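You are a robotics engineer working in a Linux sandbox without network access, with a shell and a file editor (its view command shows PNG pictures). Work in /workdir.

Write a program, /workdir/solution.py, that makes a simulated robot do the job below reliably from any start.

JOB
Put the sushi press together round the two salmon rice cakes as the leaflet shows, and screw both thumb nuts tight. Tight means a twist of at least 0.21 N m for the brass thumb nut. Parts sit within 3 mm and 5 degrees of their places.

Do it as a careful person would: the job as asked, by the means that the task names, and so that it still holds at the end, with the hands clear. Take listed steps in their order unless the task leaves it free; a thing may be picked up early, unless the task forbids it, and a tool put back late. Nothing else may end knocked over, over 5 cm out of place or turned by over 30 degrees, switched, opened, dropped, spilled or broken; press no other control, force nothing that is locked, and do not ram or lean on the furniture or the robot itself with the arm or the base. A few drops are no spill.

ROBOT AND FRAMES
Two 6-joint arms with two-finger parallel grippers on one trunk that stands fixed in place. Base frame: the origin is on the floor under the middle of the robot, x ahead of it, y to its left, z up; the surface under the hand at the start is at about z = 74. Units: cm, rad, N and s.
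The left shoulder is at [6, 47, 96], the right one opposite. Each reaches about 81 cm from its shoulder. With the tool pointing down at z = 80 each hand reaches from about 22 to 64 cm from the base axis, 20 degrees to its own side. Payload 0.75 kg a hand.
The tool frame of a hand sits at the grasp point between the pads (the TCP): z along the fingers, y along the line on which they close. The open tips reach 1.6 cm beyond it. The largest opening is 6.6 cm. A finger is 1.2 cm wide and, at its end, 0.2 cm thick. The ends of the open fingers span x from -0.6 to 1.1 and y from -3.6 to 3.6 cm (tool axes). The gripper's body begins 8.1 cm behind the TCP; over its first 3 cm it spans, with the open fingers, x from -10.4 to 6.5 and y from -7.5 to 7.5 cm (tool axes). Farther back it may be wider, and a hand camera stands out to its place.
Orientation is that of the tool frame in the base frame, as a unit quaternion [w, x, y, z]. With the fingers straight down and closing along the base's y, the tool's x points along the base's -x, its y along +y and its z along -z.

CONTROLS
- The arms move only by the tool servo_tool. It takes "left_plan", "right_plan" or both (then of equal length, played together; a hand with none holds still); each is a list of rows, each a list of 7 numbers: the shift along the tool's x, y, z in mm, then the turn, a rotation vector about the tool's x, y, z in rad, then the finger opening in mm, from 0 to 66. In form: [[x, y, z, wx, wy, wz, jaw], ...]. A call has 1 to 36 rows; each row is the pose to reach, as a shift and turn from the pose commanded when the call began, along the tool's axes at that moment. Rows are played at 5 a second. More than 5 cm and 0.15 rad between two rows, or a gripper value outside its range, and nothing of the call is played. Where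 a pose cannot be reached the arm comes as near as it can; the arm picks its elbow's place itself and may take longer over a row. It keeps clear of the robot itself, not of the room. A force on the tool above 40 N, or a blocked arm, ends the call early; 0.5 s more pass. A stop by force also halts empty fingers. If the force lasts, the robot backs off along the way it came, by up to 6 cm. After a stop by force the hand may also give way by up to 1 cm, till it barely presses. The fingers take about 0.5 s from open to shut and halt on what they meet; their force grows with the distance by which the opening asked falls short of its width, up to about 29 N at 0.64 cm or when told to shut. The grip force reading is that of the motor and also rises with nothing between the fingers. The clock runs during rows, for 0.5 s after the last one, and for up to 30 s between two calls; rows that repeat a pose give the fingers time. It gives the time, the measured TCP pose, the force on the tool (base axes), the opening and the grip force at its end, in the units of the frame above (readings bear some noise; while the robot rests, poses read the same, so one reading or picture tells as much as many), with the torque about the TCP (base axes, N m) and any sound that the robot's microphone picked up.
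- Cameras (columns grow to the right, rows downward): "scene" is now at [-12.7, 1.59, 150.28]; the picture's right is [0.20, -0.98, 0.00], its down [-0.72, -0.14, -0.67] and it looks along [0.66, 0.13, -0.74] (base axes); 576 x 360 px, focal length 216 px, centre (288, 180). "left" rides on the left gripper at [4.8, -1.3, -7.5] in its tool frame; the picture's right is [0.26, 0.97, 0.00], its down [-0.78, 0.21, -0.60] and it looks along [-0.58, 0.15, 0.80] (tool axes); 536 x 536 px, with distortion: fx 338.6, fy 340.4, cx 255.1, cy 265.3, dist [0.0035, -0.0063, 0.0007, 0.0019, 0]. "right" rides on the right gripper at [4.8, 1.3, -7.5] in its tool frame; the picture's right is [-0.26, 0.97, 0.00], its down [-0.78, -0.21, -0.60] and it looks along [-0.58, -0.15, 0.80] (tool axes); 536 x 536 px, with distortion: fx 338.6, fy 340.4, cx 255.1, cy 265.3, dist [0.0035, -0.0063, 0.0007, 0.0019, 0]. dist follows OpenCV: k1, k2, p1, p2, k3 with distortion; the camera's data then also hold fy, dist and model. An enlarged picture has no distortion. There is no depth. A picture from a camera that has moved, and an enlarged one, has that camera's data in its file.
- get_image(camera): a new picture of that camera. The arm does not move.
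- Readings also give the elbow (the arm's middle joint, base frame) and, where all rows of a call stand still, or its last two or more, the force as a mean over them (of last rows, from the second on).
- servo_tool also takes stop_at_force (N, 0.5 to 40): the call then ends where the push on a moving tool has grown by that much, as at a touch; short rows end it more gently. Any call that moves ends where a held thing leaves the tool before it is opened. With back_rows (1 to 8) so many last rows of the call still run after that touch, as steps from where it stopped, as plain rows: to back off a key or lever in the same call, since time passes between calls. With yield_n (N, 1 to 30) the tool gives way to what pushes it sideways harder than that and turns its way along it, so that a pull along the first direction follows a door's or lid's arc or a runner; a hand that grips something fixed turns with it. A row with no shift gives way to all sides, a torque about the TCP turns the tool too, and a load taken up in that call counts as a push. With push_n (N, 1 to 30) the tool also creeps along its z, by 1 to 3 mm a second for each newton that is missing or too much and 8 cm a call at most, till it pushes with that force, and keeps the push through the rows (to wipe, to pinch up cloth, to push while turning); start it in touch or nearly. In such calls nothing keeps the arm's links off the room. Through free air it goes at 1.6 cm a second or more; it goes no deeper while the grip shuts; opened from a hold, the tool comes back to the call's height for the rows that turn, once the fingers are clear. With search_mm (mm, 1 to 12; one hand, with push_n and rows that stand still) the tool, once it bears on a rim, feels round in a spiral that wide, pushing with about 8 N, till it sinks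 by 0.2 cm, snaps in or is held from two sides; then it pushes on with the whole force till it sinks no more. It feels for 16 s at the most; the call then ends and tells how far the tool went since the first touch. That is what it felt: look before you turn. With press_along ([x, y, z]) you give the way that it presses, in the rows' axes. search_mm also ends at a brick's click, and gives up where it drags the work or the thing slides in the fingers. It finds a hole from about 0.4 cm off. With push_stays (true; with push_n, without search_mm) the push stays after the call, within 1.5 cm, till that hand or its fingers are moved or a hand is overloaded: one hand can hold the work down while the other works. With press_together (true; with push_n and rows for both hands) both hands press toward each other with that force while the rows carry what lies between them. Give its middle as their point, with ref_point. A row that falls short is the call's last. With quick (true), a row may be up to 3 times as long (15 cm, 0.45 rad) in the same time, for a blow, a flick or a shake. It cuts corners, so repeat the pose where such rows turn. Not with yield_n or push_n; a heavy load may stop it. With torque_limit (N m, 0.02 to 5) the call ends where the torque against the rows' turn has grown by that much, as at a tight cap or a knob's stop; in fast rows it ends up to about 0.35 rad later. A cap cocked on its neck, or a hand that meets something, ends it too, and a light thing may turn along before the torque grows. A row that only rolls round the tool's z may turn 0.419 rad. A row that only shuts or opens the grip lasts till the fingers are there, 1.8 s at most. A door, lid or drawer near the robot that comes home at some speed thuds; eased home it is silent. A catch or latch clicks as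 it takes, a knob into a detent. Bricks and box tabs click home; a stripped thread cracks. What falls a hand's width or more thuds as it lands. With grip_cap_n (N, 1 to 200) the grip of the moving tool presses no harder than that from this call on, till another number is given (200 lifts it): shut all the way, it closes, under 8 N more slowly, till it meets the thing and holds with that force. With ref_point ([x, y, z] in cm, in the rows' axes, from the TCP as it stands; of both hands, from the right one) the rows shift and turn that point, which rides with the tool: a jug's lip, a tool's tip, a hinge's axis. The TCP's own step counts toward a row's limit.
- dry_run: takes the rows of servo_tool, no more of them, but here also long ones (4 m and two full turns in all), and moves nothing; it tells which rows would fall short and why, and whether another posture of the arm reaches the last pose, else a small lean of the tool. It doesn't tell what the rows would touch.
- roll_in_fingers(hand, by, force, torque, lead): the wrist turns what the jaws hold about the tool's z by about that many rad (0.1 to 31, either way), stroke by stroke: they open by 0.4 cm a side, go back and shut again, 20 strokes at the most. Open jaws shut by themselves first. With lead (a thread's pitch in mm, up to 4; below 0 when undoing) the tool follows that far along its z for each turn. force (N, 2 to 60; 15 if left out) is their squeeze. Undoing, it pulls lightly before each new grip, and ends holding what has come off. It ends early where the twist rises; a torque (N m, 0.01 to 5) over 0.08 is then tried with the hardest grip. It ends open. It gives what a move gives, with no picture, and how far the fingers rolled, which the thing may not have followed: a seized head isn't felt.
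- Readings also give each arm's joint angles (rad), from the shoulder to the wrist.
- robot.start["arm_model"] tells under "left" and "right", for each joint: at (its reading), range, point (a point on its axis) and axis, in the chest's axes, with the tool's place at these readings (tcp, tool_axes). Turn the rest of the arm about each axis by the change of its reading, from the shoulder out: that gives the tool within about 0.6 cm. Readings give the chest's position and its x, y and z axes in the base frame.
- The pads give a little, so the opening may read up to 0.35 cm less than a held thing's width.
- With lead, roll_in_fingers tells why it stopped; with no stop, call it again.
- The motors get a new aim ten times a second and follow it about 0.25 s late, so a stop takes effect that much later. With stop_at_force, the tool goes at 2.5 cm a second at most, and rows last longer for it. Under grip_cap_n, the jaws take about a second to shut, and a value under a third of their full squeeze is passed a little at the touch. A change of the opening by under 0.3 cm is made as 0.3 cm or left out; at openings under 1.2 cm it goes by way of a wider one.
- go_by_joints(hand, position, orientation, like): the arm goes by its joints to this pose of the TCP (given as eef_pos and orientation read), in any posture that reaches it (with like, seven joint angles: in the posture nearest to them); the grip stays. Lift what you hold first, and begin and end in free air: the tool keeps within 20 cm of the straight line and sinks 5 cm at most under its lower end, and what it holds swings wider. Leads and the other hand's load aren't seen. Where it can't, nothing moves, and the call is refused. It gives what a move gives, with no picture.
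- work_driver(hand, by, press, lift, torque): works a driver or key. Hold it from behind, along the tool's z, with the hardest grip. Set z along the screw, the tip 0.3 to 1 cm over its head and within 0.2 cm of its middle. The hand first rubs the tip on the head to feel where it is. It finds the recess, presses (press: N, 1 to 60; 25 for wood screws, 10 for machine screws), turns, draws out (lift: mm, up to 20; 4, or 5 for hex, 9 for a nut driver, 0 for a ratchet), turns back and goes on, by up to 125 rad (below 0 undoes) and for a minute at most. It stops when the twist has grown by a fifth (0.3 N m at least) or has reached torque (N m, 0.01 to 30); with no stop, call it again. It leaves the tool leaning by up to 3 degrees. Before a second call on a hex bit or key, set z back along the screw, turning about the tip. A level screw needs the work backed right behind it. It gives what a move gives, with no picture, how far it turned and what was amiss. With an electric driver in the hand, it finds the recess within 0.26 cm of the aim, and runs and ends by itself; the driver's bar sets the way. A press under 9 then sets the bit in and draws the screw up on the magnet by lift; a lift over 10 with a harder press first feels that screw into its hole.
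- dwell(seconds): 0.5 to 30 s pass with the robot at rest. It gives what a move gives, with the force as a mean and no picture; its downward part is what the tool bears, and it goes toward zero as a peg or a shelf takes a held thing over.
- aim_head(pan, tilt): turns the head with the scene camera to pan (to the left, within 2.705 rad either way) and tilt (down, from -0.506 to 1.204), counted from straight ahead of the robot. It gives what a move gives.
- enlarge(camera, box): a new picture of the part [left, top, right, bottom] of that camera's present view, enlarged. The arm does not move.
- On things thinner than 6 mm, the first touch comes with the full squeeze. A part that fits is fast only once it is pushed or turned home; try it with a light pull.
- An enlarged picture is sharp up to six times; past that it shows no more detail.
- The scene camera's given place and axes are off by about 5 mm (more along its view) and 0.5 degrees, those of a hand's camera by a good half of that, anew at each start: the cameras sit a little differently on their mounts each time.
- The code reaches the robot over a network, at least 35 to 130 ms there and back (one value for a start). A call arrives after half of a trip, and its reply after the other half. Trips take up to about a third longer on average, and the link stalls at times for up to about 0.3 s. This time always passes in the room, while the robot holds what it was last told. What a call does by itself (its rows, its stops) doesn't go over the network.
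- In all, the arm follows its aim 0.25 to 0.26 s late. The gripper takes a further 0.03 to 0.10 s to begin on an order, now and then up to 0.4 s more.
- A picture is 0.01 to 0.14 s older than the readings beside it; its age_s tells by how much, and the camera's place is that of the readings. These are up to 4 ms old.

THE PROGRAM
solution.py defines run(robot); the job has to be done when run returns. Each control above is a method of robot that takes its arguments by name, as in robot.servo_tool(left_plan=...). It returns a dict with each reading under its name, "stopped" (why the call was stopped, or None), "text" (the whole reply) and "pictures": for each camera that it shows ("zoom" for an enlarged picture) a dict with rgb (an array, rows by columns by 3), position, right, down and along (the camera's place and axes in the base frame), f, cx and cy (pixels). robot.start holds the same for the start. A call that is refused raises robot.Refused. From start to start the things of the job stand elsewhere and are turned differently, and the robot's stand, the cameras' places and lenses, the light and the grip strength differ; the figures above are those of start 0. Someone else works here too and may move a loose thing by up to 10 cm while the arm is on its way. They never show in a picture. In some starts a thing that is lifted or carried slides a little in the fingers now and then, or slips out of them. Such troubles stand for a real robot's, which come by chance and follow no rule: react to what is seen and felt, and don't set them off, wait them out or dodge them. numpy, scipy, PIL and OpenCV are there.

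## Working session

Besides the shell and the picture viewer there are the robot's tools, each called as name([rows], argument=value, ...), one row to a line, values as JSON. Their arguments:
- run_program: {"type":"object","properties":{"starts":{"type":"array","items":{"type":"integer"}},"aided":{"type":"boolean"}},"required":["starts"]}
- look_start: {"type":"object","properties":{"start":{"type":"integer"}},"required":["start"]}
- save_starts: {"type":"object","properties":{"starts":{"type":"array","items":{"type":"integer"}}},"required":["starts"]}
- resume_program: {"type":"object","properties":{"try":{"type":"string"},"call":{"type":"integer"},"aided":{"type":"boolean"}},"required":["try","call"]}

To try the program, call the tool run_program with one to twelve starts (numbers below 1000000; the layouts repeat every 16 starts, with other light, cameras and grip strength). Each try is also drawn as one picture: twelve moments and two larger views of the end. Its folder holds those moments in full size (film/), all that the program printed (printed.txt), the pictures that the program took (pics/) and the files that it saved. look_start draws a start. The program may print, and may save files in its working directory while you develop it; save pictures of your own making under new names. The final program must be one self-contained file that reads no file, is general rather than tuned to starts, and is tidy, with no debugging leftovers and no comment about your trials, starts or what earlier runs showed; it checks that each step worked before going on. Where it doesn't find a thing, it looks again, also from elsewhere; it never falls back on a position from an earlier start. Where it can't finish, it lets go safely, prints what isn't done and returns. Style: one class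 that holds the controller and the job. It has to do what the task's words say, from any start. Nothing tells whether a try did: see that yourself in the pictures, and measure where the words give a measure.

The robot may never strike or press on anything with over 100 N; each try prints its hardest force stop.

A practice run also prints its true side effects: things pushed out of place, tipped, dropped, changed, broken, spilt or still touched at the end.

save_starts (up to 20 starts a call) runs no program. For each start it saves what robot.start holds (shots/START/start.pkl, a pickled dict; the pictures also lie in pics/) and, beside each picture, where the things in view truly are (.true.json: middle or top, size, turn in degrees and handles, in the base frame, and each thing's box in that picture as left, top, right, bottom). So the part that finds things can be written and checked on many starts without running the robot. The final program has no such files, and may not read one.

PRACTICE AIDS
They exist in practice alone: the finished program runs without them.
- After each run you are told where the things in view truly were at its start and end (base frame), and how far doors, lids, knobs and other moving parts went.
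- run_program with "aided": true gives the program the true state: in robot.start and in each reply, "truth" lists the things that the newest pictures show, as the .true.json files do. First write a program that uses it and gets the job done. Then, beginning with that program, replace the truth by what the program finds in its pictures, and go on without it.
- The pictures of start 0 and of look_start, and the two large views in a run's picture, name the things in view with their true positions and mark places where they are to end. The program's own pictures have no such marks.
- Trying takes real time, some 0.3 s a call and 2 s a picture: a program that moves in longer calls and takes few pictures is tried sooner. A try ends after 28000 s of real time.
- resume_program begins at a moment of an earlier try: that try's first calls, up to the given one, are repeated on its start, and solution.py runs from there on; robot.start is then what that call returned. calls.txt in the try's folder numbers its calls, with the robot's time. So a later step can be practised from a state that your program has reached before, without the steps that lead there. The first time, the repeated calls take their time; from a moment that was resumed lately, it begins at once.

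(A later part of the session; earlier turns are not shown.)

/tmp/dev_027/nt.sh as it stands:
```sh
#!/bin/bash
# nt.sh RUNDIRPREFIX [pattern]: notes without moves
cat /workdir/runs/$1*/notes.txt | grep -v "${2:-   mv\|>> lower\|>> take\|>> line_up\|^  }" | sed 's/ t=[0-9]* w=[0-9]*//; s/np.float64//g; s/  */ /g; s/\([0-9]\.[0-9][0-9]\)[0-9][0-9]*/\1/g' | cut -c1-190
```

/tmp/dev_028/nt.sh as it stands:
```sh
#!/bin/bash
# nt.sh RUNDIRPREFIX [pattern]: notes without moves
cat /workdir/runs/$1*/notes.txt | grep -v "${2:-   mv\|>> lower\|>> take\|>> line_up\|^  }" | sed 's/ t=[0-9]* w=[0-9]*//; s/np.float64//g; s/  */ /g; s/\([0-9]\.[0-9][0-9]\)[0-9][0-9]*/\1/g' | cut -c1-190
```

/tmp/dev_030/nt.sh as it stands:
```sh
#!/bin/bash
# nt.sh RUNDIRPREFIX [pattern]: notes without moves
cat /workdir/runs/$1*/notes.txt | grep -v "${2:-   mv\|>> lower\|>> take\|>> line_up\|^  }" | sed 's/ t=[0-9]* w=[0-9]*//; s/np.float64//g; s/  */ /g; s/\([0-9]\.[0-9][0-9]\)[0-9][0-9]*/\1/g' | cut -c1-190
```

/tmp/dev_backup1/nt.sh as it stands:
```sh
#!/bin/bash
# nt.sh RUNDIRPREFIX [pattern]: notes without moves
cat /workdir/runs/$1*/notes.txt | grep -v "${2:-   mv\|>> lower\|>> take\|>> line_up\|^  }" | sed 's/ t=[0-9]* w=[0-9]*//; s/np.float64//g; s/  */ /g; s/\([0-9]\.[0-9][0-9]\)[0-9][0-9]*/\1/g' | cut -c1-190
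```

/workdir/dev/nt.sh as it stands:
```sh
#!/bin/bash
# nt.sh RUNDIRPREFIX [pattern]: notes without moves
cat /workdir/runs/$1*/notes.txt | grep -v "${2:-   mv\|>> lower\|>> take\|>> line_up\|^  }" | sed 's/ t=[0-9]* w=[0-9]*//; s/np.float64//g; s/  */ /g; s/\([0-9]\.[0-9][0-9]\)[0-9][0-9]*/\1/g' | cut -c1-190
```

run_program(starts=[32,33,34,35,36,37,38,39,40,41,42,43], aided=true)

```text
start 32: the program ran to its end; ended at 1108 s after 747 calls; force stops 0; side effects: none; picture: runs/031_start32/film.png
truly, at the start (base frame, cm): sushi press base middle [56.8, 3.0, 80.3], turned -90.0 degrees; long slotted board middle [41.0, 29.4, 76.4], turned -117.0 degrees; salmon rice cake middle [42.7, -20.0, 76.4], turned -61.0 degrees; pressing block middle [55.6, -15.0, 75.8], turned -94.0 degrees; long slotted board middle [51.6, 31.5, 76.4], turned -92.0 degrees; salmon rice cake middle [46.1, -27.3, 76.4], turned -68.0 degrees; pressing block middle [55.6, -26.6, 75.8], turned -86.0 degrees; short slotted board middle [66.2, 41.6, 76.1], turned 10.0 degrees; short slotted board middle [60.9, 33.8, 76.1], turned 13.0 degrees; short slotted board middle [60.8, 28.1, 76.1], turned -3.0 degrees; clamp bar middle [42.5, 5.4, 74.8], turned -104.0 degrees; brass thumb nut middle [62.1, -17.7, 74.8], turned 89.0 degrees; brass thumb nut middle [64.9, -24.7, 74.8], turned 55.0 degrees; blue oblong platter middle [44.4, -23.7, 74.4], turned -65.0 degrees
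truly, at the end (base frame, cm): sushi press base middle [32.5, 1.3, 80.3], turned -90.0 degrees; long slotted board middle [29.2, 1.2, 78.2], turned 90.0 degrees; pressing block middle [32.3, 4.3, 81.4], turned -90.0 degrees; long slotted board middle [35.6, 1.2, 78.2], turned -90.0 degrees; pressing block middle [32.4, -2.0, 81.4], turned 0.0 degrees; short slotted board middle [32.5, -5.1, 78.5], turned 0.0 degrees; short slotted board middle [32.4, 1.2, 78.5], turned 0.0 degrees; short slotted board middle [32.4, 7.7, 78.5], turned 0.0 degrees; clamp bar middle [41.3, 4.1, 74.8], turned -88.0 degrees; brass thumb nut middle [62.1, -17.7, 74.8], turned 89.0 degrees; brass thumb nut middle [64.9, -24.7, 74.8], turned 55.0 degrees; blue oblong platter middle [44.4, -23.7, 74.4], turned -65.0 degrees
Trouble: the bar is not where it was.
Trouble: practice drop of long board.
Trouble: practice drop of bar.
Trouble: no way to move a part on.
Trouble: no way to move a part on.
Trouble: no way to move a part on.
Trouble: no way to move a part on.
Trouble: no way to move a part on.
Trouble: no way to move a part on.
Trouble: no way to move a part on.
Not done: fitting a bar, fitting a nut, fitting a nut

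start 33: the program ran to its end; ended at 2224 s after 1493 calls; force stops 0; side effects: none; picture: runs/031_start33/film.png
truly, at the start (base frame, cm): sushi press base middle [58.4, 5.4, 80.3], turned -86.0 degrees; long slotted board middle [35.8, 29.8, 76.4], turned -53.0 degrees; salmon rice cake middle [41.2, -14.0, 76.4], turned -84.0 degrees; pressing block middle [54.6, -14.6, 75.8], turned -97.0 degrees; long slotted board middle [46.6, 31.5, 76.4], turned -73.0 degrees; salmon rice cake middle [41.5, -22.0, 76.4], turned -91.0 degrees; pressing block middle [55.5, -25.1, 75.8], turned -72.0 degrees; short slotted board middle [57.9, 40.9, 76.1], turned -25.0 degrees; short slotted board middle [58.2, 33.6, 76.1], turned 4.0 degrees; short slotted board middle [57.2, 29.4, 76.1], turned 3.0 degrees; clamp bar middle [42.1, 4.7, 74.8], turned -68.0 degrees; brass thumb nut middle [65.8, -16.2, 74.8], turned 96.0 degrees; brass thumb nut middle [70.0, -26.0, 74.8], turned 69.0 degrees; blue oblong platter middle [41.4, -18.0, 74.4], turned -88.0 degrees
truly, at the end (base frame, cm): sushi press base middle [34.1, 6.0, 80.3], turned -80.0 degrees; long slotted board middle [31.0, 5.4, 78.2], turned -80.0 degrees; pressing block middle [33.5, 9.0, 81.4], turned -80.0 degrees; long slotted board middle [37.3, 6.5, 78.2], turned 100.0 degrees; pressing block middle [34.7, 2.9, 81.4], turned 10.0 degrees; short slotted board middle [34.1, 5.9, 78.5], turned 10.0 degrees; short slotted board middle [33.0, 12.2, 78.5], turned 10.0 degrees; short slotted board middle [35.3, -0.3, 78.5], turned 10.0 degrees; clamp bar middle [34.1, 6.0, 84.0], turned -80.0 degrees; brass thumb nut middle [36.2, -5.0, 85.7], turned 100.0 degrees; brass thumb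 nut middle [32.1, 17.0, 85.7], turned 120.0 degrees
Trouble: practice drop of long board.
Trouble: stopped in row 7 (left hand): the held thing left the tool; the commanded pose is now the measured one.
Trouble: practice drop of nut.
Trouble: stopped in row 7 (left hand): the held thing left the tool; the commanded pose is now the measured one.
Trouble: the left hand cannot reach.
The press is together, and both nuts are tight.

start 34: the program ran to its end; ended at 838 s after 455 calls; force stops 0; side effects: none; picture: runs/031_start34/film.png
truly, at the start (base frame, cm): sushi press base middle [57.9, 5.5, 80.3], turned -77.0 degrees; long slotted board middle [44.5, 28.2, 76.4], turned -88.0 degrees; salmon rice cake middle [42.2, -16.6, 76.4], turned -104.0 degrees; pressing block middle [54.9, -13.8, 75.8], turned -94.0 degrees; long slotted board middle [49.3, 33.2, 76.4], turned -88.0 degrees; salmon rice cake middle [39.8, -24.2, 76.4], turned -111.0 degrees; pressing block middle [55.9, -24.4, 75.8], turned -93.0 degrees; short slotted board middle [64.6, 41.6, 76.1], turned -5.0 degrees; short slotted board middle [63.9, 36.4, 76.1], turned 2.0 degrees; short slotted board middle [65.6, 23.0, 76.1], turned -2.0 degrees; clamp bar middle [42.4, 3.4, 74.8], turned -99.0 degrees; brass thumb nut middle [62.9, -16.2, 74.8], turned 104.0 degrees; brass thumb nut middle [62.6, -27.5, 74.8], turned 107.0 degrees; blue oblong platter middle [41.0, -20.4, 74.4], turned -108.0 degrees
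truly, at the end (base frame, cm): sushi press base middle [33.6, 4.6, 80.3], turned -90.0 degrees; long slotted board middle [28.7, 4.6, 77.0], turned -90.0 degrees; salmon rice cake middle [49.3, 14.3, 75.6], turned 134.0 degrees; pressing block middle [54.9, -13.8, 75.8], turned -94.0 degrees; long slotted board middle [38.7, 4.7, 77.0], turned -90.0 degrees; salmon rice cake middle [39.8, -24.2, 76.4], turned -111.0 degrees; pressing block middle [55.9, -24.4, 75.8], turned -93.0 degrees; short slotted board middle [64.6, 41.6, 76.1], turned -5.0 degrees; short slotted board middle [63.9, 36.4, 76.1], turned 2.0 degrees; short slotted board middle [65.6, 23.0, 76.1], turned -2.0 degrees; clamp bar middle [41.6, 46.3, 74.8], turned 44.0 degrees; brass thumb nut middle [62.9, -16.2, 74.8], turned 104.0 degrees; brass thumb nut middle [62.6, -27.5, 74.8], turned 107.0 degrees; blue oblong platter middle [41.0, -20.4, 74.4], turned -108.0 degrees
Trouble: the bar is not where it was.
Trouble: practice drop of cake.
Trouble: the fingers met something above the long board.
Trouble: the fingers met something above the long board.
Trouble: the left hand cannot reach.
Trouble: the fingers met something above the long board.
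Trouble: the fingers met something above the long board.
Trouble: the left hand has no clear way.
Trouble: the fingers met something above the long board.
Trouble: the fingers met something above the long board.
Not done: fitting a long board, fitting a long board, fitting a cake, fitting a cake, fitting a short board, fitting a short board, fitting a short board, fitting a block, fitting a block, fitting a bar, fitting a nut, fitting a nut

start 35: the program ran to its end; ended at 1067 s after 483 calls; force stops 0; side effects: none; picture: runs/031_start35/film.png
truly, at the start (base frame, cm): sushi press base middle [57.3, 5.0, 80.3], turned -90.0 degrees; long slotted board middle [39.6, 26.5, 76.4], turned -83.0 degrees; salmon rice cake middle [38.2, -19.2, 76.4], turned -57.0 degrees; pressing block middle [55.0, -15.8, 75.8], turned -74.0 degrees; long slotted board middle [48.7, 34.0, 76.4], turned -108.0 degrees; salmon rice cake middle [42.1, -26.2, 76.4], turned -64.0 degrees; pressing block middle [54.6, -28.2, 75.8], turned -68.0 degrees; short slotted board middle [64.4, 42.3, 76.1], turned 20.0 degrees; short slotted board middle [67.4, 31.2, 76.1], turned 6.0 degrees; short slotted board middle [54.1, 21.4, 76.1], turned 5.0 degrees; clamp bar middle [43.6, 2.1, 74.8], turned -71.0 degrees; brass thumb nut middle [62.9, -17.9, 74.8], turned 113.0 degrees; brass thumb nut middle [64.4, -23.2, 74.8], turned 85.0 degrees; blue oblong platter middle [40.1, -22.7, 74.4], turned -61.0 degrees
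truly, at the end (base frame, cm): sushi press base middle [34.7, 1.7, 80.3], turned -77.0 degrees; long slotted board middle [31.6, 0.9, 78.2], turned -77.0 degrees; salmon rice cake middle [34.1, 5.0, 78.0], turned -77.0 degrees; pressing block middle [55.0, -15.8, 75.8], turned -74.0 degrees; long slotted board middle [37.8, 2.5, 78.2], turned 103.0 degrees; salmon rice cake middle [35.4, -1.3, 78.0], turned -77.0 degrees; pressing block middle [54.6, -28.2, 75.8], turned -68.0 degrees; short slotted board middle [64.4, 42.3, 76.1], turned 20.0 degrees; short slotted board middle [67.4, 31.2, 76.1], turned 6.0 degrees; short slotted board middle [37.7, 1.0, 81.2], turned 18.0 degrees; clamp bar middle [53.3, 51.6, 74.8], turned 0.0 degrees; brass thumb nut middle [62.9, -17.9, 74.8], turned 113.0 degrees; brass thumb nut middle [64.4, -23.2, 74.8], turned 85.0 degrees; blue oblong platter middle [40.1, -22.7, 74.4], turned -61.0 degrees
Trouble: practice drop of short board.
Trouble: a cake is not to be found.
Trouble: no way to move a part on.
Trouble: no way to move a part on.
Trouble: no way to move a part on.
Trouble: no way to move a part on.
Trouble: no way to move a part on.
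Not done: fitting a cake, fitting a short board, fitting a short board, fitting a short board, fitting a block, fitting a block, fitting a bar, fitting a nut, fitting a nut

start 36: the program ran to its end; ended at 1284 s after 328 calls; force stops 0; side effects: none; picture: runs/031_start36/film.png
truly, at the start (base frame, cm): sushi press base middle [56.0, 5.7, 80.3], turned -74.0 degrees; long slotted board middle [43.8, 34.4, 76.4], turned -78.0 degrees; salmon rice cake middle [46.5, -18.9, 76.4], turned -82.0 degrees; pressing block middle [55.9, -14.7, 75.8], turned -104.0 degrees; long slotted board middle [50.6, 31.2, 76.4], turned -86.0 degrees; salmon rice cake middle [47.1, -26.9, 76.4], turned -89.0 degrees; pressing block middle [57.9, -27.0, 75.8], turned -115.0 degrees; short slotted board middle [61.7, 38.1, 76.1], turned -15.0 degrees; short slotted board middle [65.1, 31.9, 76.1], turned 19.0 degrees; short slotted board middle [61.3, 24.6, 76.1], turned 14.0 degrees; clamp bar middle [40.2, 8.6, 74.8], turned -81.0 degrees; brass thumb nut middle [64.4, -13.8, 74.8], turned 68.0 degrees; brass thumb nut middle [64.6, -22.3, 74.8], turned 76.0 degrees; blue oblong platter middle [46.8, -22.9, 74.4], turned -86.0 degrees
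truly, at the end (base frame, cm): sushi press base middle [31.6, 1.0, 80.3], turned -89.0 degrees; long slotted board middle [26.5, 0.9, 77.0], turned -89.0 degrees; salmon rice cake middle [46.5, -18.9, 76.4], turned -82.0 degrees; pressing block middle [55.9, -14.7, 75.8], turned -104.0 degrees; long slotted board middle [35.2, 1.1, 78.3], turned -89.0 degrees; salmon rice cake middle [31.6, -2.1, 78.0], turned -96.0 degrees; pressing block middle [57.9, -27.0, 75.8], turned -115.0 degrees; short slotted board middle [61.7, 38.1, 76.1], turned -15.0 degrees; short slotted board middle [65.1, 31.9, 76.1], turned 19.0 degrees; short slotted board middle [61.3, 24.6, 76.1], turned 14.0 degrees; clamp bar middle [47.5, 52.2, 74.8], turned 0.0 degrees; brass thumb nut middle [64.4, -13.8, 74.8], turned 68.0 degrees; brass thumb nut middle [64.6, -22.3, 74.8], turned 76.0 degrees; blue oblong platter middle [46.8, -22.9, 74.4], turned -86.0 degrees
Trouble: practice drop of cake.
Trouble: a long board is not to be found.
Trouble: a long board is not to be found.
Trouble: a long board is not to be found.
Not done: fitting a long board, fitting a long board, fitting a cake, fitting a cake, fitting a short board, fitting a short board, fitting a short board, fitting a block, fitting a block, fitting a bar, fitting a nut, fitting a nut

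start 37: the program ran to its end; ended at 1404 s after 784 calls; force stops 0; side effects: none; picture: runs/031_start37/film.png
truly, at the start (base frame, cm): sushi press base middle [55.8, 4.6, 80.3], turned -85.0 degrees; long slotted board middle [37.1, 33.7, 76.4], turned -102.0 degrees; salmon rice cake middle [43.7, -21.4, 76.4], turned -72.0 degrees; pressing block middle [56.2, -14.3, 75.8], turned -82.0 degrees; long slotted board middle [48.7, 32.0, 76.4], turned -102.0 degrees; salmon rice cake middle [45.6, -29.1, 76.4], turned -79.0 degrees; pressing block middle [58.0, -28.2, 75.8], turned -97.0 degrees; short slotted board middle [63.5, 42.0, 76.1], turned 34.0 degrees; short slotted board middle [69.3, 34.2, 76.1], turned 5.0 degrees; short slotted board middle [60.0, 24.1, 76.1], turned 30.0 degrees; clamp bar middle [39.9, 8.9, 74.8], turned -76.0 degrees; brass thumb nut middle [62.3, -16.0, 74.8], turned 101.0 degrees; brass thumb nut middle [67.6, -23.1, 74.8], turned 63.0 degrees
truly, at the end (base frame, cm): sushi press base middle [31.8, 0.7, 80.3], turned -89.0 degrees; long slotted board middle [28.6, 0.6, 78.2], turned -89.0 degrees; pressing block middle [31.9, 4.0, 81.4], turned -89.0 degrees; long slotted board middle [35.0, 0.7, 78.2], turned -89.0 degrees; pressing block middle [31.8, -2.5, 81.4], turned -89.0 degrees; short slotted board middle [31.8, 0.7, 78.5], turned 1.0 degrees; short slotted board middle [31.7, 7.1, 78.5], turned 1.0 degrees; short slotted board middle [31.9, -5.7, 78.5], turned -180.0 degrees; clamp bar middle [47.9, 51.8, 74.8], turned 0.0 degrees; brass thumb nut middle [62.3, -16.0, 74.8], turned 101.0 degrees; brass thumb nut middle [67.6, -23.1, 74.8], turned 63.0 degrees; blue oblong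 platter middle [44.6, -25.2, 74.4], turned -76.0 degrees
Trouble: the bar is not where it was.
Trouble: practice drop of short board.
Trouble: practice drop of block.
Trouble: a cake is not to be found.
Trouble: a long board is not to be found.
Not done: fitting a long board, fitting a cake, fitting a block, fitting a bar, fitting a nut, fitting a nut

start 38: the program ran to its end; ended at 3891 s after 3132 calls; force stops 0; side effects: none; picture: runs/031_start38/film.png
truly, at the start (base frame, cm): sushi press base middle [57.4, 5.8, 80.3], turned -84.0 degrees; long slotted board middle [41.0, 31.6, 76.4], turned -66.0 degrees; salmon rice cake middle [35.1, -14.6, 76.4], turned -97.0 degrees; pressing block middle [46.0, -16.8, 75.8], turned -125.0 degrees; long slotted board middle [50.2, 33.5, 76.4], turned -83.0 degrees; salmon rice cake middle [33.6, -22.4, 76.4], turned -104.0 degrees; pressing block middle [55.2, -22.4, 75.8], turned -104.0 degrees; short slotted board middle [65.9, 39.6, 76.1], turned 4.0 degrees; short slotted board middle [65.3, 31.6, 76.1], turned -15.0 degrees; short slotted board middle [59.2, 25.7, 76.1], turned 15.0 degrees; clamp bar middle [40.7, 4.9, 74.8], turned -72.0 degrees; brass thumb nut middle [62.1, -19.2, 74.8], turned 93.0 degrees; brass thumb nut middle [61.9, -26.3, 74.8], turned 92.0 degrees; blue oblong platter middle [34.4, -18.5, 74.4], turned -101.0 degrees
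truly, at the end (base frame, cm): sushi press base middle [36.1, 7.0, 80.3], turned -67.0 degrees; long slotted board middle [33.1, 5.7, 78.2], turned -66.0 degrees; pressing block middle [34.8, 9.9, 81.4], turned -66.0 degrees; long slotted board middle [38.9, 8.3, 78.2], turned -67.0 degrees; pressing block middle [37.3, 4.0, 81.4], turned -67.0 degrees; short slotted board middle [33.5, 12.9, 78.5], turned 23.0 degrees; short slotted board middle [38.6, 1.1, 78.5], turned 23.0 degrees; short slotted board middle [36.0, 7.0, 78.5], turned 24.0 degrees; clamp bar middle [36.0, 6.9, 84.0], turned -67.0 degrees; brass thumb nut middle [52.2, -20.6, 74.8], turned 83.0 degrees; brass thumb nut middle [44.2, -36.6, 74.8], turned 71.0 degrees; blue oblong platter middle [34.4, -18.5, 74.4], turned -101.0 degrees
Trouble: practice drop of cake.
Trouble: stopped in row 5 (right hand): the held thing left the tool; the commanded pose is now the measured one.
Trouble: stopped in row 1 (right hand): the held thing left the tool; the commanded pose is now the measured one.
Trouble: stopped in row 1 (right hand): the held thing left the tool; the commanded pose is now the measured one.
Trouble: stopped in row 20 (right hand): the held thing left the tool; the commanded pose is now the measured one.
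Not done: fitting a nut, fitting a nut

start 39: the program ran to its end; ended at 1210 s after 804 calls; force stops 0; side effects: none; picture: runs/031_start39/film.png
truly, at the start (base frame, cm): sushi press base middle [53.2, 4.8, 80.3], turned -89.0 degrees; long slotted board middle [35.6, 30.7, 76.4], turned -124.0 degrees; salmon rice cake middle [39.8, -16.1, 76.4], turned -91.0 degrees; pressing block middle [54.4, -15.2, 75.8], turned -87.0 degrees; long slotted board middle [49.3, 32.9, 76.4], turned -90.0 degrees; salmon rice cake middle [39.1, -24.0, 76.4], turned -98.0 degrees; pressing block middle [58.5, -25.4, 75.8], turned -96.0 degrees; short slotted board middle [72.4, 35.6, 76.1], turned -36.0 degrees; short slotted board middle [57.8, 37.4, 76.1], turned -20.0 degrees; short slotted board middle [61.4, 24.2, 76.1], turned 17.0 degrees; clamp bar middle [42.0, 4.9, 74.8], turned -95.0 degrees; brass thumb nut middle [63.6, -13.5, 74.8], turned 114.0 degrees; brass thumb nut middle [64.8, -24.6, 74.8], turned 111.0 degrees; blue oblong platter middle [39.4, -20.0, 74.4], turned -95.0 degrees
truly, at the end (base frame, cm): sushi press base middle [32.6, 4.1, 80.3], turned -91.0 degrees; long slotted board middle [35.8, 4.1, 78.2], turned 89.0 degrees; salmon rice cake middle [32.6, 1.0, 78.0], turned -91.0 degrees; pressing block middle [32.5, 6.7, 81.9], turned -91.0 degrees; long slotted board middle [29.3, 4.2, 78.2], turned -91.0 degrees; salmon rice cake middle [32.6, 7.4, 78.0], turned 179.0 degrees; pressing block middle [48.7, 12.0, 75.8], turned -45.0 degrees; short slotted board middle [32.4, -2.3, 78.5], turned -1.0 degrees; short slotted board middle [32.5, 4.2, 78.5], turned -1.0 degrees; short slotted board middle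 [32.6, 10.5, 78.5], turned -1.0 degrees; clamp bar middle [48.9, 48.0, 74.8], turned 0.0 degrees; brass thumb nut middle [63.6, -13.5, 74.8], turned 114.0 degrees; brass thumb nut middle [64.8, -24.6, 74.8], turned 111.0 degrees; blue oblong platter middle [39.4, -20.0, 74.4], turned -95.0 degrees
Trouble: practice drop of short board.
Trouble: practice drop of block.
Trouble: a cake is not to be found.
Trouble: a cake is not to be found.
Not done: fitting a cake, fitting a block, fitting a block, fitting a bar, fitting a nut, fitting a nut

start 40: the program ran to its end; ended at 1744 s after 1182 calls; force stops 0; side effects: none; picture: runs/031_start40/film.png
truly, at the start (base frame, cm): sushi press base middle [56.8, 5.6, 80.3], turned -101.0 degrees; long slotted board middle [41.9, 31.6, 76.4], turned -58.0 degrees; salmon rice cake middle [35.0, -7.0, 76.4], turned -93.0 degrees; pressing block middle [46.0, -18.2, 75.8], turned -89.0 degrees; long slotted board middle [50.9, 33.8, 76.4], turned -83.0 degrees; salmon rice cake middle [34.0, -14.9, 76.4], turned -100.0 degrees; pressing block middle [54.1, -16.0, 75.8], turned -116.0 degrees; short slotted board middle [64.2, 38.3, 76.1], turned -10.0 degrees; short slotted board middle [65.4, 30.8, 76.1], turned -6.0 degrees; short slotted board middle [59.6, 25.8, 76.1], turned 3.0 degrees; clamp bar middle [43.2, 3.8, 74.8], turned -88.0 degrees; brass thumb nut middle [63.0, -16.9, 74.8], turned 90.0 degrees; brass thumb nut middle [71.7, -22.9, 74.8], turned 53.0 degrees; blue oblong platter middle [34.5, -11.0, 74.4], turned -97.0 degrees
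truly, at the end (base frame, cm): sushi press base middle [35.8, 13.6, 80.3], turned -57.0 degrees; long slotted board middle [33.2, 11.8, 78.2], turned -57.0 degrees; pressing block middle [34.1, 16.2, 81.4], turned -147.0 degrees; long slotted board middle [38.6, 15.3, 78.2], turned -57.0 degrees; pressing block middle [37.5, 10.8, 81.4], turned -57.0 degrees; short slotted board middle [32.4, 19.0, 78.5], turned 33.0 degrees; short slotted board middle [39.3, 8.2, 78.5], turned 33.0 degrees; short slotted board middle [35.8, 13.6, 78.5], turned 33.0 degrees; clamp bar middle [35.8, 13.5, 84.0], turned -57.0 degrees; brass thumb nut middle [29.8, 23.0, 85.7], turned 170.0 degrees; brass thumb nut middle [41.9, 4.2, 85.7], turned 42.0 degrees
Trouble: practice drop of cake.
Trouble: practice drop of bar.
The press is together, and both nuts are tight.

start 41: the program ran to its end; ended at 1189 s after 276 calls; force stops 0; side effects: none; picture: runs/031_start41/film.png
truly, at the start (base frame, cm): sushi press base middle [58.5, 4.5, 80.3], turned -60.0 degrees; long slotted board middle [33.9, 32.0, 76.4], turned -85.0 degrees; salmon rice cake middle [40.5, -18.7, 76.4], turned -67.0 degrees; pressing block middle [54.0, -17.0, 75.8], turned -98.0 degrees; long slotted board middle [41.1, 29.6, 76.4], turned -82.0 degrees; salmon rice cake middle [43.0, -26.2, 76.4], turned -74.0 degrees; pressing block middle [55.5, -25.4, 75.8], turned -79.0 degrees; short slotted board middle [56.1, 39.1, 76.1], turned -1.0 degrees; short slotted board middle [66.3, 23.1, 76.1], turned 3.0 degrees; short slotted board middle [51.1, 31.4, 76.1], turned -11.0 degrees; clamp bar middle [40.0, 4.5, 74.8], turned -77.0 degrees; brass thumb nut middle [62.7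, -16.1, 74.8], turned 113.0 degrees; brass thumb nut middle [68.7, -18.9, 74.8], turned 64.0 degrees; blue oblong platter middle [41.7, -22.4, 74.4], turned -71.0 degrees
truly, at the end (base frame, cm): sushi press base middle [31.6, 1.8, 80.3], turned -91.0 degrees; long slotted board middle [34.8, 1.7, 78.2], turned -91.0 degrees; salmon rice cake middle [40.5, -18.7, 76.4], turned -67.0 degrees; pressing block middle [54.0, -17.0, 75.8], turned -98.0 degrees; long slotted board middle [28.4, 1.8, 78.2], turned -91.0 degrees; salmon rice cake middle [43.0, -26.2, 76.4], turned -74.0 degrees; pressing block middle [55.5, -25.4, 75.8], turned -79.0 degrees; short slotted board middle [56.1, 39.1, 76.1], turned -1.0 degrees; short slotted board middle [66.3, 23.1, 76.1], turned 3.0 degrees; short slotted board middle [51.1, 31.4, 76.1], turned -11.0 degrees; clamp bar middle [47.5, 48.7, 74.8], turned 0.0 degrees; brass thumb nut middle [62.7, -16.1, 74.8], turned 113.0 degrees; brass thumb nut middle [68.7, -18.9, 74.8], turned 64.0 degrees; blue oblong platter middle [41.7, -22.4, 74.4], turned -71.0 degrees
Trouble: practice drop of long board.
Trouble: a long board is not to be found.
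Trouble: a long board is not to be found.
Trouble: a long board is not to be found.
Not done: fitting a long board, fitting a cake, fitting a cake, fitting a short board, fitting a short board, fitting a short board, fitting a block, fitting a block, fitting a bar, fitting a nut, fitting a nut

start 42: the program ran to its end; ended at 1870 s after 1249 calls; force stops 0; side effects: none; picture: runs/031_start42/film.png
truly, at the start (base frame, cm): sushi press base middle [57.2, 4.4, 80.3], turned -94.0 degrees; long slotted board middle [43.6, 36.6, 76.4], turned -99.0 degrees; salmon rice cake middle [37.1, -17.1, 76.4], turned -68.0 degrees; pressing block middle [51.5, -16.6, 75.8], turned -66.0 degrees; long slotted board middle [49.9, 35.0, 76.4], turned -92.0 degrees; salmon rice cake middle [39.5, -24.7, 76.4], turned -75.0 degrees; pressing block middle [57.9, -26.4, 75.8], turned -70.0 degrees; short slotted board middle [63.4, 37.2, 76.1], turned -6.0 degrees; short slotted board middle [61.4, 22.5, 76.1], turned 16.0 degrees; short slotted board middle [58.8, 31.0, 76.1], turned -6.0 degrees; clamp bar middle [40.2, 7.4, 74.8], turned -66.0 degrees; brass thumb nut middle [64.5, -15.8, 74.8], turned 89.0 degrees; brass thumb nut middle [71.3, -21.2, 74.8], turned 73.0 degrees; blue oblong platter middle [38.3, -20.9, 74.4], turned -72.0 degrees
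truly, at the end (base frame, cm): sushi press base middle [31.9, 3.4, 80.3], turned -92.0 degrees; long slotted board middle [35.0, 3.2, 78.2], turned -92.0 degrees; pressing block middle [31.7, 0.1, 81.4], turned -2.0 degrees; long slotted board middle [28.6, 3.5, 78.2], turned -92.0 degrees; pressing block middle [31.9, 6.6, 81.4], turned -3.0 degrees; short slotted board middle [32.1, 9.8, 78.5], turned -2.0 degrees; short slotted board middle [31.6, -3.0, 78.5], turned -2.0 degrees; short slotted board middle [31.8, 3.4, 78.5], turned -2.0 degrees; clamp bar middle [31.8, 3.4, 84.0], turned -93.0 degrees; brass thumb nut middle [32.3, 14.6, 85.7], turned 155.0 degrees; brass thumb nut middle [31.4, -7.8, 85.7], turned -54.0 degrees; blue oblong platter middle [38.3, -20.9, 74.4], turned -72.0 degrees
Trouble: practice drop of short board.
Trouble: practice drop of nut.
The press is together, and both nuts are tight.

start 43: the program ran to its end; ended at 2007 s after 1307 calls; force stops 0; side effects: none; picture: runs/031_start43/film.png
truly, at the start (base frame, cm): sushi press base middle [57.3, 4.3, 80.3], turned -85.0 degrees; long slotted board middle [43.6, 31.8, 76.4], turned -73.0 degrees; salmon rice cake middle [44.7, -20.9, 76.4], turned -108.0 degrees; pressing block middle [54.3, -16.7, 75.8], turned -99.0 degrees; long slotted board middle [52.0, 34.5, 76.4], turned -93.0 degrees; salmon rice cake middle [41.7, -28.3, 76.4], turned -115.0 degrees; pressing block middle [55.5, -28.3, 75.8], turned -109.0 degrees; short slotted board middle [61.4, 43.2, 76.1], turned 5.0 degrees; short slotted board middle [60.6, 33.8, 76.1], turned -28.0 degrees; short slotted board middle [61.0, 26.7, 76.1], turned 14.0 degrees; clamp bar middle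 [44.0, 8.6, 74.8], turned -103.0 degrees; brass thumb nut middle [64.4, -17.0, 74.8], turned 86.0 degrees; brass thumb nut middle [71.4, -26.0, 74.8], turned 91.0 degrees; blue oblong platter middle [43.2, -24.6, 74.4], turned -112.0 degrees
truly, at the end (base frame, cm): sushi press base middle [31.8, 1.1, 80.3], turned -91.0 degrees; long slotted board middle [28.6, 1.2, 78.2], turned -91.0 degrees; pressing block middle [31.8, 4.4, 81.4], turned -91.0 degrees; long slotted board middle [35.0, 1.1, 78.2], turned -91.0 degrees; pressing block middle [31.6, -2.1, 81.4], turned -91.0 degrees; short slotted board middle [31.8, 1.1, 78.5], turned -1.0 degrees; short slotted board middle [31.9, 7.5, 78.5], turned -1.0 degrees; short slotted board middle [31.6, -5.3, 78.5], turned -1.0 degrees; clamp bar middle [31.7, 1.1, 84.0], turned -91.0 degrees; brass thumb nut middle [32.0, 12.3, 85.7], turned 81.0 degrees; brass thumb nut middle [31.6, -10.1, 85.7], turned 70.0 degrees; blue oblong platter middle [43.1, -24.8, 74.4], turned -112.0 degrees
Trouble: practice drop of long board.
Trouble: the fingers met something above the long board.
Trouble: the fingers met something above the long board.
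Trouble: practice drop of nut.
The press is together, and both nuts are tight.
```

```bash
cd /workdir; for s in 41 36 37 39 35; do echo "=== $s"; dev/nt.sh 031_start$s | grep -v "look\|grip\|sink\|seated\|TEXT.*allow[^|]*$\|free_hand" | awk '/DROP/{p=1} p' | head -24 | cut -c1-260; done
```

```text
=== 41
[143] DROP long board [35.1 0.97 86.63]
[144] TEXT servo_tool left joints allow a turn about the tool's z of: [2.44, -3.66] | heard: thud
[145] LANDED [([34.8, 1.7, 78.2], -91.0, 0), ([28.4, 1.8, 78.2], -91.0, 0), ([41.7, -22.4, 74.4], -71.0, 0)]
[145] TROUBLE practice drop of long board ['fill', 'fit_part']
[155] scan 14 ba0.80 []
[155] >> search long board True
[160] search long board 0.15 [34.58 1.98 78.8 ] 17.05 [('long board', []), ('long board', []), ('long board', [(0.92, 2), (0.79, 117), (0.68, 117), (0.65, 18)]), ('long board', []), ('long b
[165] search long board 0.54 [34.59 0.88 81.28] 175.63 [('long board', []), ('long board', []), ('long board', [(0.55, 176), (0.48, 17), (0.37, 175), (0.36, 157)])]
[170] search long board 0.22 [71.75 -7.65 81.17] 128.11 [('long board', []), ('long board', []), ('long board', [(0.22, 128), (0.19, 52), (0.17, 118), (0.16, 63)])]
[175] search long board 0.16 [72.93 17.55 82.01] 93.47 [('long board', []), ('long board', []), ('long board', [(0.17, 93), (0.16, 90), (0.14, 88), (0.13, 90)])]
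[180] search long board 0.10 [69.84 0.53 82.28] 124.51 [('long board', []), ('long board', []), ('long board', [(0.11, 125), (0.1, 89), (0.09, 89), (0.09, 62)])]
[185] search long board 0.25 [ 67.57 -13.23 81.83] 111.63 [('long board', []), ('long board', []), ('long board', [(0.26, 112), (0.18, 113), (0.17, 65), (0.16, 33)])]
[190] search long board 0.39 [86.71 69.38 74.25] 45.38 [('long board', []), ('long board', []), ('long board', [(0.4, 45), (0.34, 134), (0.3, 132), (0.17, 23)])]
[190] search failed []
[190] TROUBLE a long board is not to be found ['take_stock']
[196] scan 14 ba0.81 []
[196] >> search long board True
[201] search long board 0.19 [34.52 1.88 79.23] 33.65 [('long board', []), ('long board', []), ('long board', [(0.93, 2), (0.79, 117), (0.78, 117), (0.7, 117)]), ('long board', []), ('long b
[206] search long board 0.55 [34.49 0.92 81.42] 174.91 [('long board', []), ('long board', []), ('long board', [(0.56, 175), (0.47, 20), (0.44, 158), (0.38, 162)])]
[211] search long board 0.20 [70.47 -3.66 85.54] 116.29 [('long board', [(0.04, 180)]), ('long board', []), ('long board', [(0.2, 116), (0.19, 128), (0.17, 62), (0.13, 114)])]
[216] search long board 0.15 [69.45 14.2 81.76] 91.51 [('long board', []), ('long board', []), ('long board', [(0.15, 92), (0.15, 92), (0.15, 92), (0.13, 87)])]
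[221] search long board 0.13 [69.64 0.16 82.25] 121.40 [('long board', []), ('long board', []), ('long board', [(0.13, 121), (0.11, 64), (0.07, 93), (0.07, 87)])]
[226] search long board 0.25 [ 67.58 -13.15 81.81] 111.84 [('long board', []), ('long board', []), ('long board', [(0.25, 112), (0.17, 146), (0.15, 66), (0.11, 63)])]
[231] search long board 0.4 [86.77 69.35 74.21] 44.15 [('long board', []), ('long board', []), ('long board', [(0.4, 44), (0.38, 44), (0.36, 136), (0.16, 23)])]
=== 36
[195] DROP cake [31.89 -2.44 84.88]
[196] TILTED long slotted board [26.5, 0.9, 77.0] -89.0 90
[197] LANDED [([46.5, -18.9, 76.4], -82.0, 0), ([31.6, -2.1, 78.0], -96.0, 0)]
[197] TROUBLE practice drop of cake ['fill', 'fit_part']
[207] scan 11 ba0.74 [('leaflet', [(0.27, 0), (0.26, 0), (0.22, 0), (0.22, 0)])]
[207] >> search long board True
[212] search long board 0.40 [29.45 -2.36 77.03] 90.58 [('long board', []), ('long board', []), ('long board', [(0.95, 90), (0.9, 152), (0.89, 115), (0.88, 150)]), ('long board', []), ('long
[217] search long board 0.0 [0. 0. 0.] 0.0 [('long board', []), ('long board', []), ('long board', [])]
[222] search long board 0.49 [ 72.2 -18.53 79.82] 120.62 [('long board', []), ('long board', []), ('long board', [(0.5, 121), (0.47, 120), (0.44, 58), (0.43, 59)])]
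[227] search long board 0.25 [ 66.31 -11.98 80.14] 116.88 [('long board', [(0.09, 90), (0.09, 90), (0.08, 90), (0.08, 180)]), ('long board', []), ('long board', [(0.25, 117), (0.23, 64), (0.
[232] search long board 0.22 [70.05 -4.72 77.8 ] 57.16 [('long board', [(0.09, 90), (0.08, 90), (0.07, 90), (0.07, 90)]), ('long board', []), ('long board', [(0.22, 57), (0.18, 143), (0.16, 
[237] search long board 0.36 [76.05 -8.71 78.32] 101.41 [('long board', [(0.11, 90), (0.1, 90), (0.1, 90), (0.1, 90)]), ('long board', []), ('long board', [(0.37, 101), (0.26, 112), (0.25, 1
[242] search long board 0.32 [ 71.9 -12. 80.06] 123.01 [('long board', [(0.05, 0)]), ('long board', []), ('long board', [(0.32, 123), (0.13, 38), (0.11, 157), (0.1, 143)])]
[242] search failed []
[242] TROUBLE a long board is not to be found ['take_stock']
[248] scan 11 ba0.52 [('leaflet', [(0.25, 0), (0.23, 0), (0.21, 0), (0.21, 0)])]
[248] >> search long board True
[253] search long board 0.39 [29.45 -2.36 77.03] 90.57 [('long board', []), ('long board', []), ('long board', [(0.96, 90), (0.9, 152), (0.89, 150), (0.86, 151)]), ('long board', []), ('long
[258] search long board 0.0 [0. 0. 0.] 0.0 [('long board', []), ('long board', []), ('long board', [])]
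[263] search long board 0.43 [ 71.81 -18.01 80.12] 120.21 [('long board', []), ('long board', []), ('long board', [(0.43, 120), (0.43, 61), (0.42, 58), (0.41, 121)])]
[268] search long board 0.28 [ 66.33 -12.55 80.1 ] 116.53 [('long board', [(0.12, 180), (0.09, 0), (0.08, 90), (0.08, 90)]), ('long board', []), ('long board', [(0.28, 117), (0.23, 62), (0.2
[273] search long board 0.36 [ 75.08 -17.23 77.53] 58.20 [('long board', [(0.09, 90), (0.08, 90), (0.08, 90), (0.07, 90)]), ('long board', []), ('long board', [(0.37, 58), (0.29, 120), (0.22
[278] search long board 0.39 [76.35 -8.71 78.23] 100.93 [('long board', [(0.1, 90), (0.1, 90), (0.1, 90), (0.09, 90)]), ('long board', []), ('long board', [(0.39, 101), (0.39, 79), (0.34, 83
[283] search long board 0.39 [ 75.2 -13.88 77.43] 59.28 [('long board', []), ('long board', []), ('long board', [(0.4, 59), (0.35, 55), (0.13, 156), (0.1, 26)])]
=== 37
[399] DROP short board [36.21 8.05 85.03]
[400] TILTED short slotted board [49.9, 9.6, 74.6] 179.0 90
[401] LANDED [([31.8, 0.7, 78.5], 1.0, 0), ([69.3, 34.2, 76.1], 5.0, 0), ([49.9, 9.6, 74.6], 179.0, 90)]
[401] TROUBLE practice drop of short board ['fill', 'fit_part']
[411] scan 13 [('leaflet', [(0.29, 0), (0.26, 0), (0.24, 0), (0.19, 0)])]
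[411] >> search short board True
[416] search short board 0.92 [50.17 12.01 74.6 ] 90.0 [('short board', [(0.95, 90), (0.95, 90), (0.95, 90), (0.92, 90)]), ('short board', [(0.0, 1), (0.0, 1)]), ('short board', [(0.92, 90),
[416] way short board ('left', (2.65), (1.23))
[416] >> fit_part short board
[502] scan 14 [('leaflet', [(0.29, 0), (0.28, 0), (0.27, 0), (0.23, 0)])]
[502] way short board None
[502] relay ('left', (15.89), array([49.05, 17.81, 74.6 ]))
[502] >> put_down 
[539] scan 14 ca0.82 sh0.82 [('leaflet', [(0.27, 0), (0.24, 0), (0.23, 0), (0.18, 0)])]
[539] way short board None
[539] relay ('left', (10.25), array([48., -4., 74.]))
[539] >> put_down 
[577] scan 14 ca0.71 [('leaflet', [(0.25, 0), (0.24, 0), (0.24, 0), (0.22, 0)])]
[577] way short board ('right', (1.73), (0.44))
[577] >> fit_part short board
[633] scan 14 [('leaflet', [(0.24, 0), (0.24, 0), (0.23, 0), (0.22, 0)])]
[633] way block ('right', (0.13), (0.04))
[633] >> fit_part block
[684] scan 14 ca0.78 ca0.00 [('leaflet', [(0.28, 0), (0.26, 0), (0.24, 0), (0.21, 0)])]
=== 39
[456] DROP short board [36.58 -0.12 83.88]
[457] TILTED short slotted board [46.8, 9.0, 74.6] -132.0 90
[458] LANDED [([46.8, 9.0, 74.6], -132.0, 90), ([32.5, 4.2, 78.5], -1.0, 0), ([32.6, 10.6, 78.5], -1.0, 0)]
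[458] TROUBLE practice drop of short board ['fill', 'fit_part']
[468] scan 13 [('leaflet', [(0.24, 0), (0.23, 0), (0.22, 0), (0.2, 0)])]
[468] >> search short board True
[473] search short board 0.89 [47.91 7.5 74.6 ] 90.0 [('short board', [(0.86, 90), (0.86, 90), (0.86, 90), (0.64, 90)]), ('short board', [(0.0, 1)]), ('short board', [(0.89, 90), (0.87, 90),
[473] way short board None
[473] relay ('left', (17.01), array([46.19, 18.96, 74.6 ]))
[473] >> put_down 
[510] scan 14 [('leaflet', [(0.23, 0), (0.23, 0), (0.23, 0), (0.19, 0)])]
[510] way short board None
[510] relay ('left', (8.55), array([52., 16., 74.]))
[510] >> put_down 
[549] scan 14 [('leaflet', [(0.22, 0), (0.22, 0), (0.2, 0), (0.19, 0)])]
[549] way short board ('left', (0.90), (0.19))
[549] >> fit_part short board
[605] scan 14 ca0.81 [('leaflet', [(0.23, 0), (0.23, 0), (0.21, 0), (0.21, 0)])]
[605] way block ('right', (0.40), (0.19))
[605] >> fit_part block
[652] scan 14 ca0.00 [('leaflet', [(0.24, 0), (0.23, 0), (0.22, 0), (0.21, 0)])]
[652] way block ('right', (1.15), (0.79))
[652] >> fit_part block
[665] DROP block [33.31 6.07 86.76]
=== 35
[347] DROP short board [36.02 3.72 83.13]
[348] TILTED short slotted board [37.7, 1.0, 81.2] 18.0 89
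[349] LANDED [([64.4, 42.3, 76.1], 20.0, 0), ([67.4, 31.2, 76.1], 6.0, 0), ([37.7, 1.0, 81.2], 18.0, 89)]
[349] TROUBLE practice drop of short board ['fill', 'fit_part']
[359] scan 12 lo0.74 lo0.83 [('leaflet', [(0.23, 0), (0.22, 0), (0.21, 0), (0.11, 0)])]
[359] >> search cake True
[364] search cake 0.08 [30.26 6.88 85.01] 148.94 [('cake', []), ('cake', [(0.09, 0)]), ('cake', [(0.46, 62), (0.41, 116), (0.4, 106), (0.4, 106)]), ('cake', []), ('cake', [(0.01, 0)]), ('cak
[369] search cake 0.12 [29.57 5.74 84.69] 148.00 [('cake', []), ('cake', [(0.02, 0)]), ('cake', [(0.12, 148), (0.08, 152), (0.06, 146), (0.03, 63)])]
[374] search cake 0.0 [0. 0. 0.] 0.0 [('cake', []), ('cake', [(0.0, 0)]), ('cake', [])]
[379] search cake 0.17 [32.2 6.83 84.31] 123.51 [('cake', []), ('cake', [(0.07, 0)]), ('cake', [(0.18, 124), (0.06, 147), (0.05, 151), (0.03, 153)])]
[384] search cake 0.0 [34.15 -0.86 76.34] 0.09 [('cake', []), ('cake', [(0.0, 0)]), ('cake', [])]
[389] search cake 0.54 [34.09 0.65 81.77] 146.89 [('cake', []), ('cake', [(0.24, 1)]), ('cake', [(0.55, 147), (0.38, 178), (0.21, 152), (0.21, 95)])]
[394] search cake 0.0 [34.16 -0.86 76.34] 0.10 [('cake', []), ('cake', [(0.0, 0)]), ('cake', [])]
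[394] search failed []
[394] TROUBLE a cake is not to be found ['take_stock']
[400] scan 12 ba0.84 lo0.73 lo0.83 sh0.84 [('leaflet', [(0.24, 0), (0.24, 0), (0.23, 0), (0.11, 0)])]
[400] >> search cake True
[405] search cake 0.12 [30.74 7.52 85.25] 157.74 [('cake', []), ('cake', [(0.08, 0)]), ('cake', [(0.41, 63), (0.4, 120), (0.4, 115), (0.39, 105)]), ('cake', []), ('cake', [(0.01, 0)]), ('cak
[410] search cake 0.10 [28.8 6.34 84.87] 147.25 [('cake', []), ('cake', [(0.02, 0)]), ('cake', [(0.11, 147), (0.09, 92), (0.05, 62), (0.03, 85)])]
[415] search cake 0.0 [0. 0. 0.] 0.0 [('cake', []), ('cake', [(0.0, 0)]), ('cake', [])]
[420] search cake 0.05 [34.16 -0.86 76.34] 0.06 [('cake', []), ('cake', [(0.06, 0)]), ('cake', [(0.06, 117), (0.04, 147), (0.02, 57), (0.02, 178)])]
[425] search cake 0.0 [34.16 -0.86 76.34] 0.07 [('cake', []), ('cake', [(0.0, 0)]), ('cake', [])]
[430] search cake 0.60 [33.59 0.54 81.78] 147.06 [('cake', []), ('cake', [(0.24, 1)]), ('cake', [(0.6, 147), (0.4, 176), (0.34, 155), (0.32, 2)])]
[430] >> search short board False
```

```bash
cd /workdir; dev/nt.sh 031_start38 | grep  "TROUBLE\|DROP\|LANDED\|way\|relay\|put_down\|slide\|seated\|search" | awk '/DROP/{p=1} p' | head -90 | cut -c1-170
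```

```text
[192] DROP cake [36.87 4.85 84.86]
[194] LANDED [([37.2, 4.0, 78.0], -152.0, 0), ([33.6, -22.4, 76.4], -104.0, 0)]
[194] TROUBLE practice drop of cake ['fill', 'fit_part']
[204] >> search cake True
[209] search cake 0.92 [37.09 4.75 76.31] 0.84 [('cake', [(0.02, 90), (0.01, 90), (0.0, 90)]), ('cake', [(0.96, 1), (0.0, 0)]), ('cake', [(0.0, 180)]), ('cake', [(0.93, 1
[209] way cake ('right', (6.39), (0.79))
[268] seated [ 0. 0.03 0.02 0.31 0.1 -0.46] 0.95
[277] way short board ('left', (1.38), (0.19))
[326] seated [-0.04 -0.04 0.02 -0.1 0.15 0.8 ] 1.0
[334] way short board ('left', (2.03), (0.44))
[390] seated [-0.06 0.01 -0. -0.14 0.34 -0.09] 0.97
[398] way short board ('left', (2.88), (0.79))
[447] seated [-0.09 0.01 0.01 -0.13 0.12 -0.12] 1.0
[455] way block ('right', (1.13), (0.44))
[497] seated [-0.05 -0.07 0.06 -0.04 -0. -0. ] 1.0
[505] way block ('right', (2.46), (1.23))
[543] seated [ 0.01 -0.04 0.06 -0.03 0.03 0.39] 0.99
[552] way bar ('left', (0.02), (1.52e-32))
[604] seated [-0.01 -0.03 0.04 -0.05 0.16 0.04] 0.97
[612] way nut None
[612] relay ('right', (60.26), array([ 52., -16., 74.]))
[612] >> put_down 
[649] way nut None
[649] relay ('right', (60.06), array([ 52., -20., 74.]))
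[649] >> put_down 
[686] way nut None
[686] relay ('right', (60.02), array([ 52., -20., 74.]))
[686] >> put_down 
[723] way nut None
[723] relay ('right', (60.04), array([ 52., -20., 74.]))
[723] >> put_down 
[760] way nut None
[760] relay ('right', (60.04), array([ 52., -20., 74.]))
[760] >> put_down 
[800] way nut None
[800] relay ('right', (60.16), array([ 44., -36., 74.]))
[800] >> put_down 
[838] way nut None
[838] relay ('right', (60.00), array([ 44., -36., 74.]))
[838] >> put_down 
[876] way nut None
[876] relay ('right', (60.01), array([ 44., -36., 74.]))
[876] >> put_down 
[914] way nut None
[914] relay ('right', (60.01), array([ 44., -36., 74.]))
[914] >> put_down 
[951] way nut None
[951] relay ('right', (60.13), array([ 44., -36., 74.]))
[951] >> put_down 
[989] way nut None
[989] relay ('right', (60.14), array([ 44., -36., 74.]))
[989] >> put_down 
[1027] way nut None
[1027] relay ('right', (60.66), array([ 56., -12., 74.]))
[1027] >> put_down 
[1064] way nut None
[1064] relay ('right', (60.40), array([ 56., -12., 74.]))
[1064] >> put_down 
[1099] way nut None
[1099] relay ('right', (60.44), array([ 56., -12., 74.]))
[1099] >> put_down 
[1135] way nut None
[1135] relay ('right', (60.70), array([ 44., -36., 74.]))
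[1135] >> put_down 
[1173] way nut None
[1173] relay ('right', (60.70), array([ 44., -36., 74.]))
[1173] >> put_down 
[1211] way nut None
[1211] relay ('right', (60.87), array([ 56., -12., 74.]))
[1211] >> put_down 
[1248] way nut None
[1248] relay ('right', (61.07), array([ 56., -20., 74.]))
[1248] >> put_down 
[1284] way nut None
[1284] relay ('right', (60.10), array([ 52., -20., 74.]))
[1284] >> put_down 
[1321] way nut None
[1321] relay ('right', (60.16), array([ 44., -36., 74.]))
[1321] >> put_down 
[1356] way nut None
[1356] relay ('right', (61.04), array([ 56., -20., 74.]))
[1356] >> put_down 
[1393] way nut None
[1393] relay ('right', (60.10), array([ 52., -20., 74.]))
[1393] >> put_down 
[1407] TROUBLE stopped in row 5 (right hand): the held thing left the tool; the commanded pose is now the measured one ['fill', 'put_down', 'set_down', 'travel', 'move', 
[1417] >> search nut True
[1422] search nut 1.0 [ 55.72 -20.22 74. ] 0.0 [('nut', [(0.93, 90), (0.89, 90), (0.87, 0), (0.86, 90)]), ('nut', []), ('nut', [(1.0, 0), (0.64, 90), (0.62, 180), (0.62, 
[1422] way nut None
[1422] relay ('right', (60.19), array([ 52., -20., 74.]))
```

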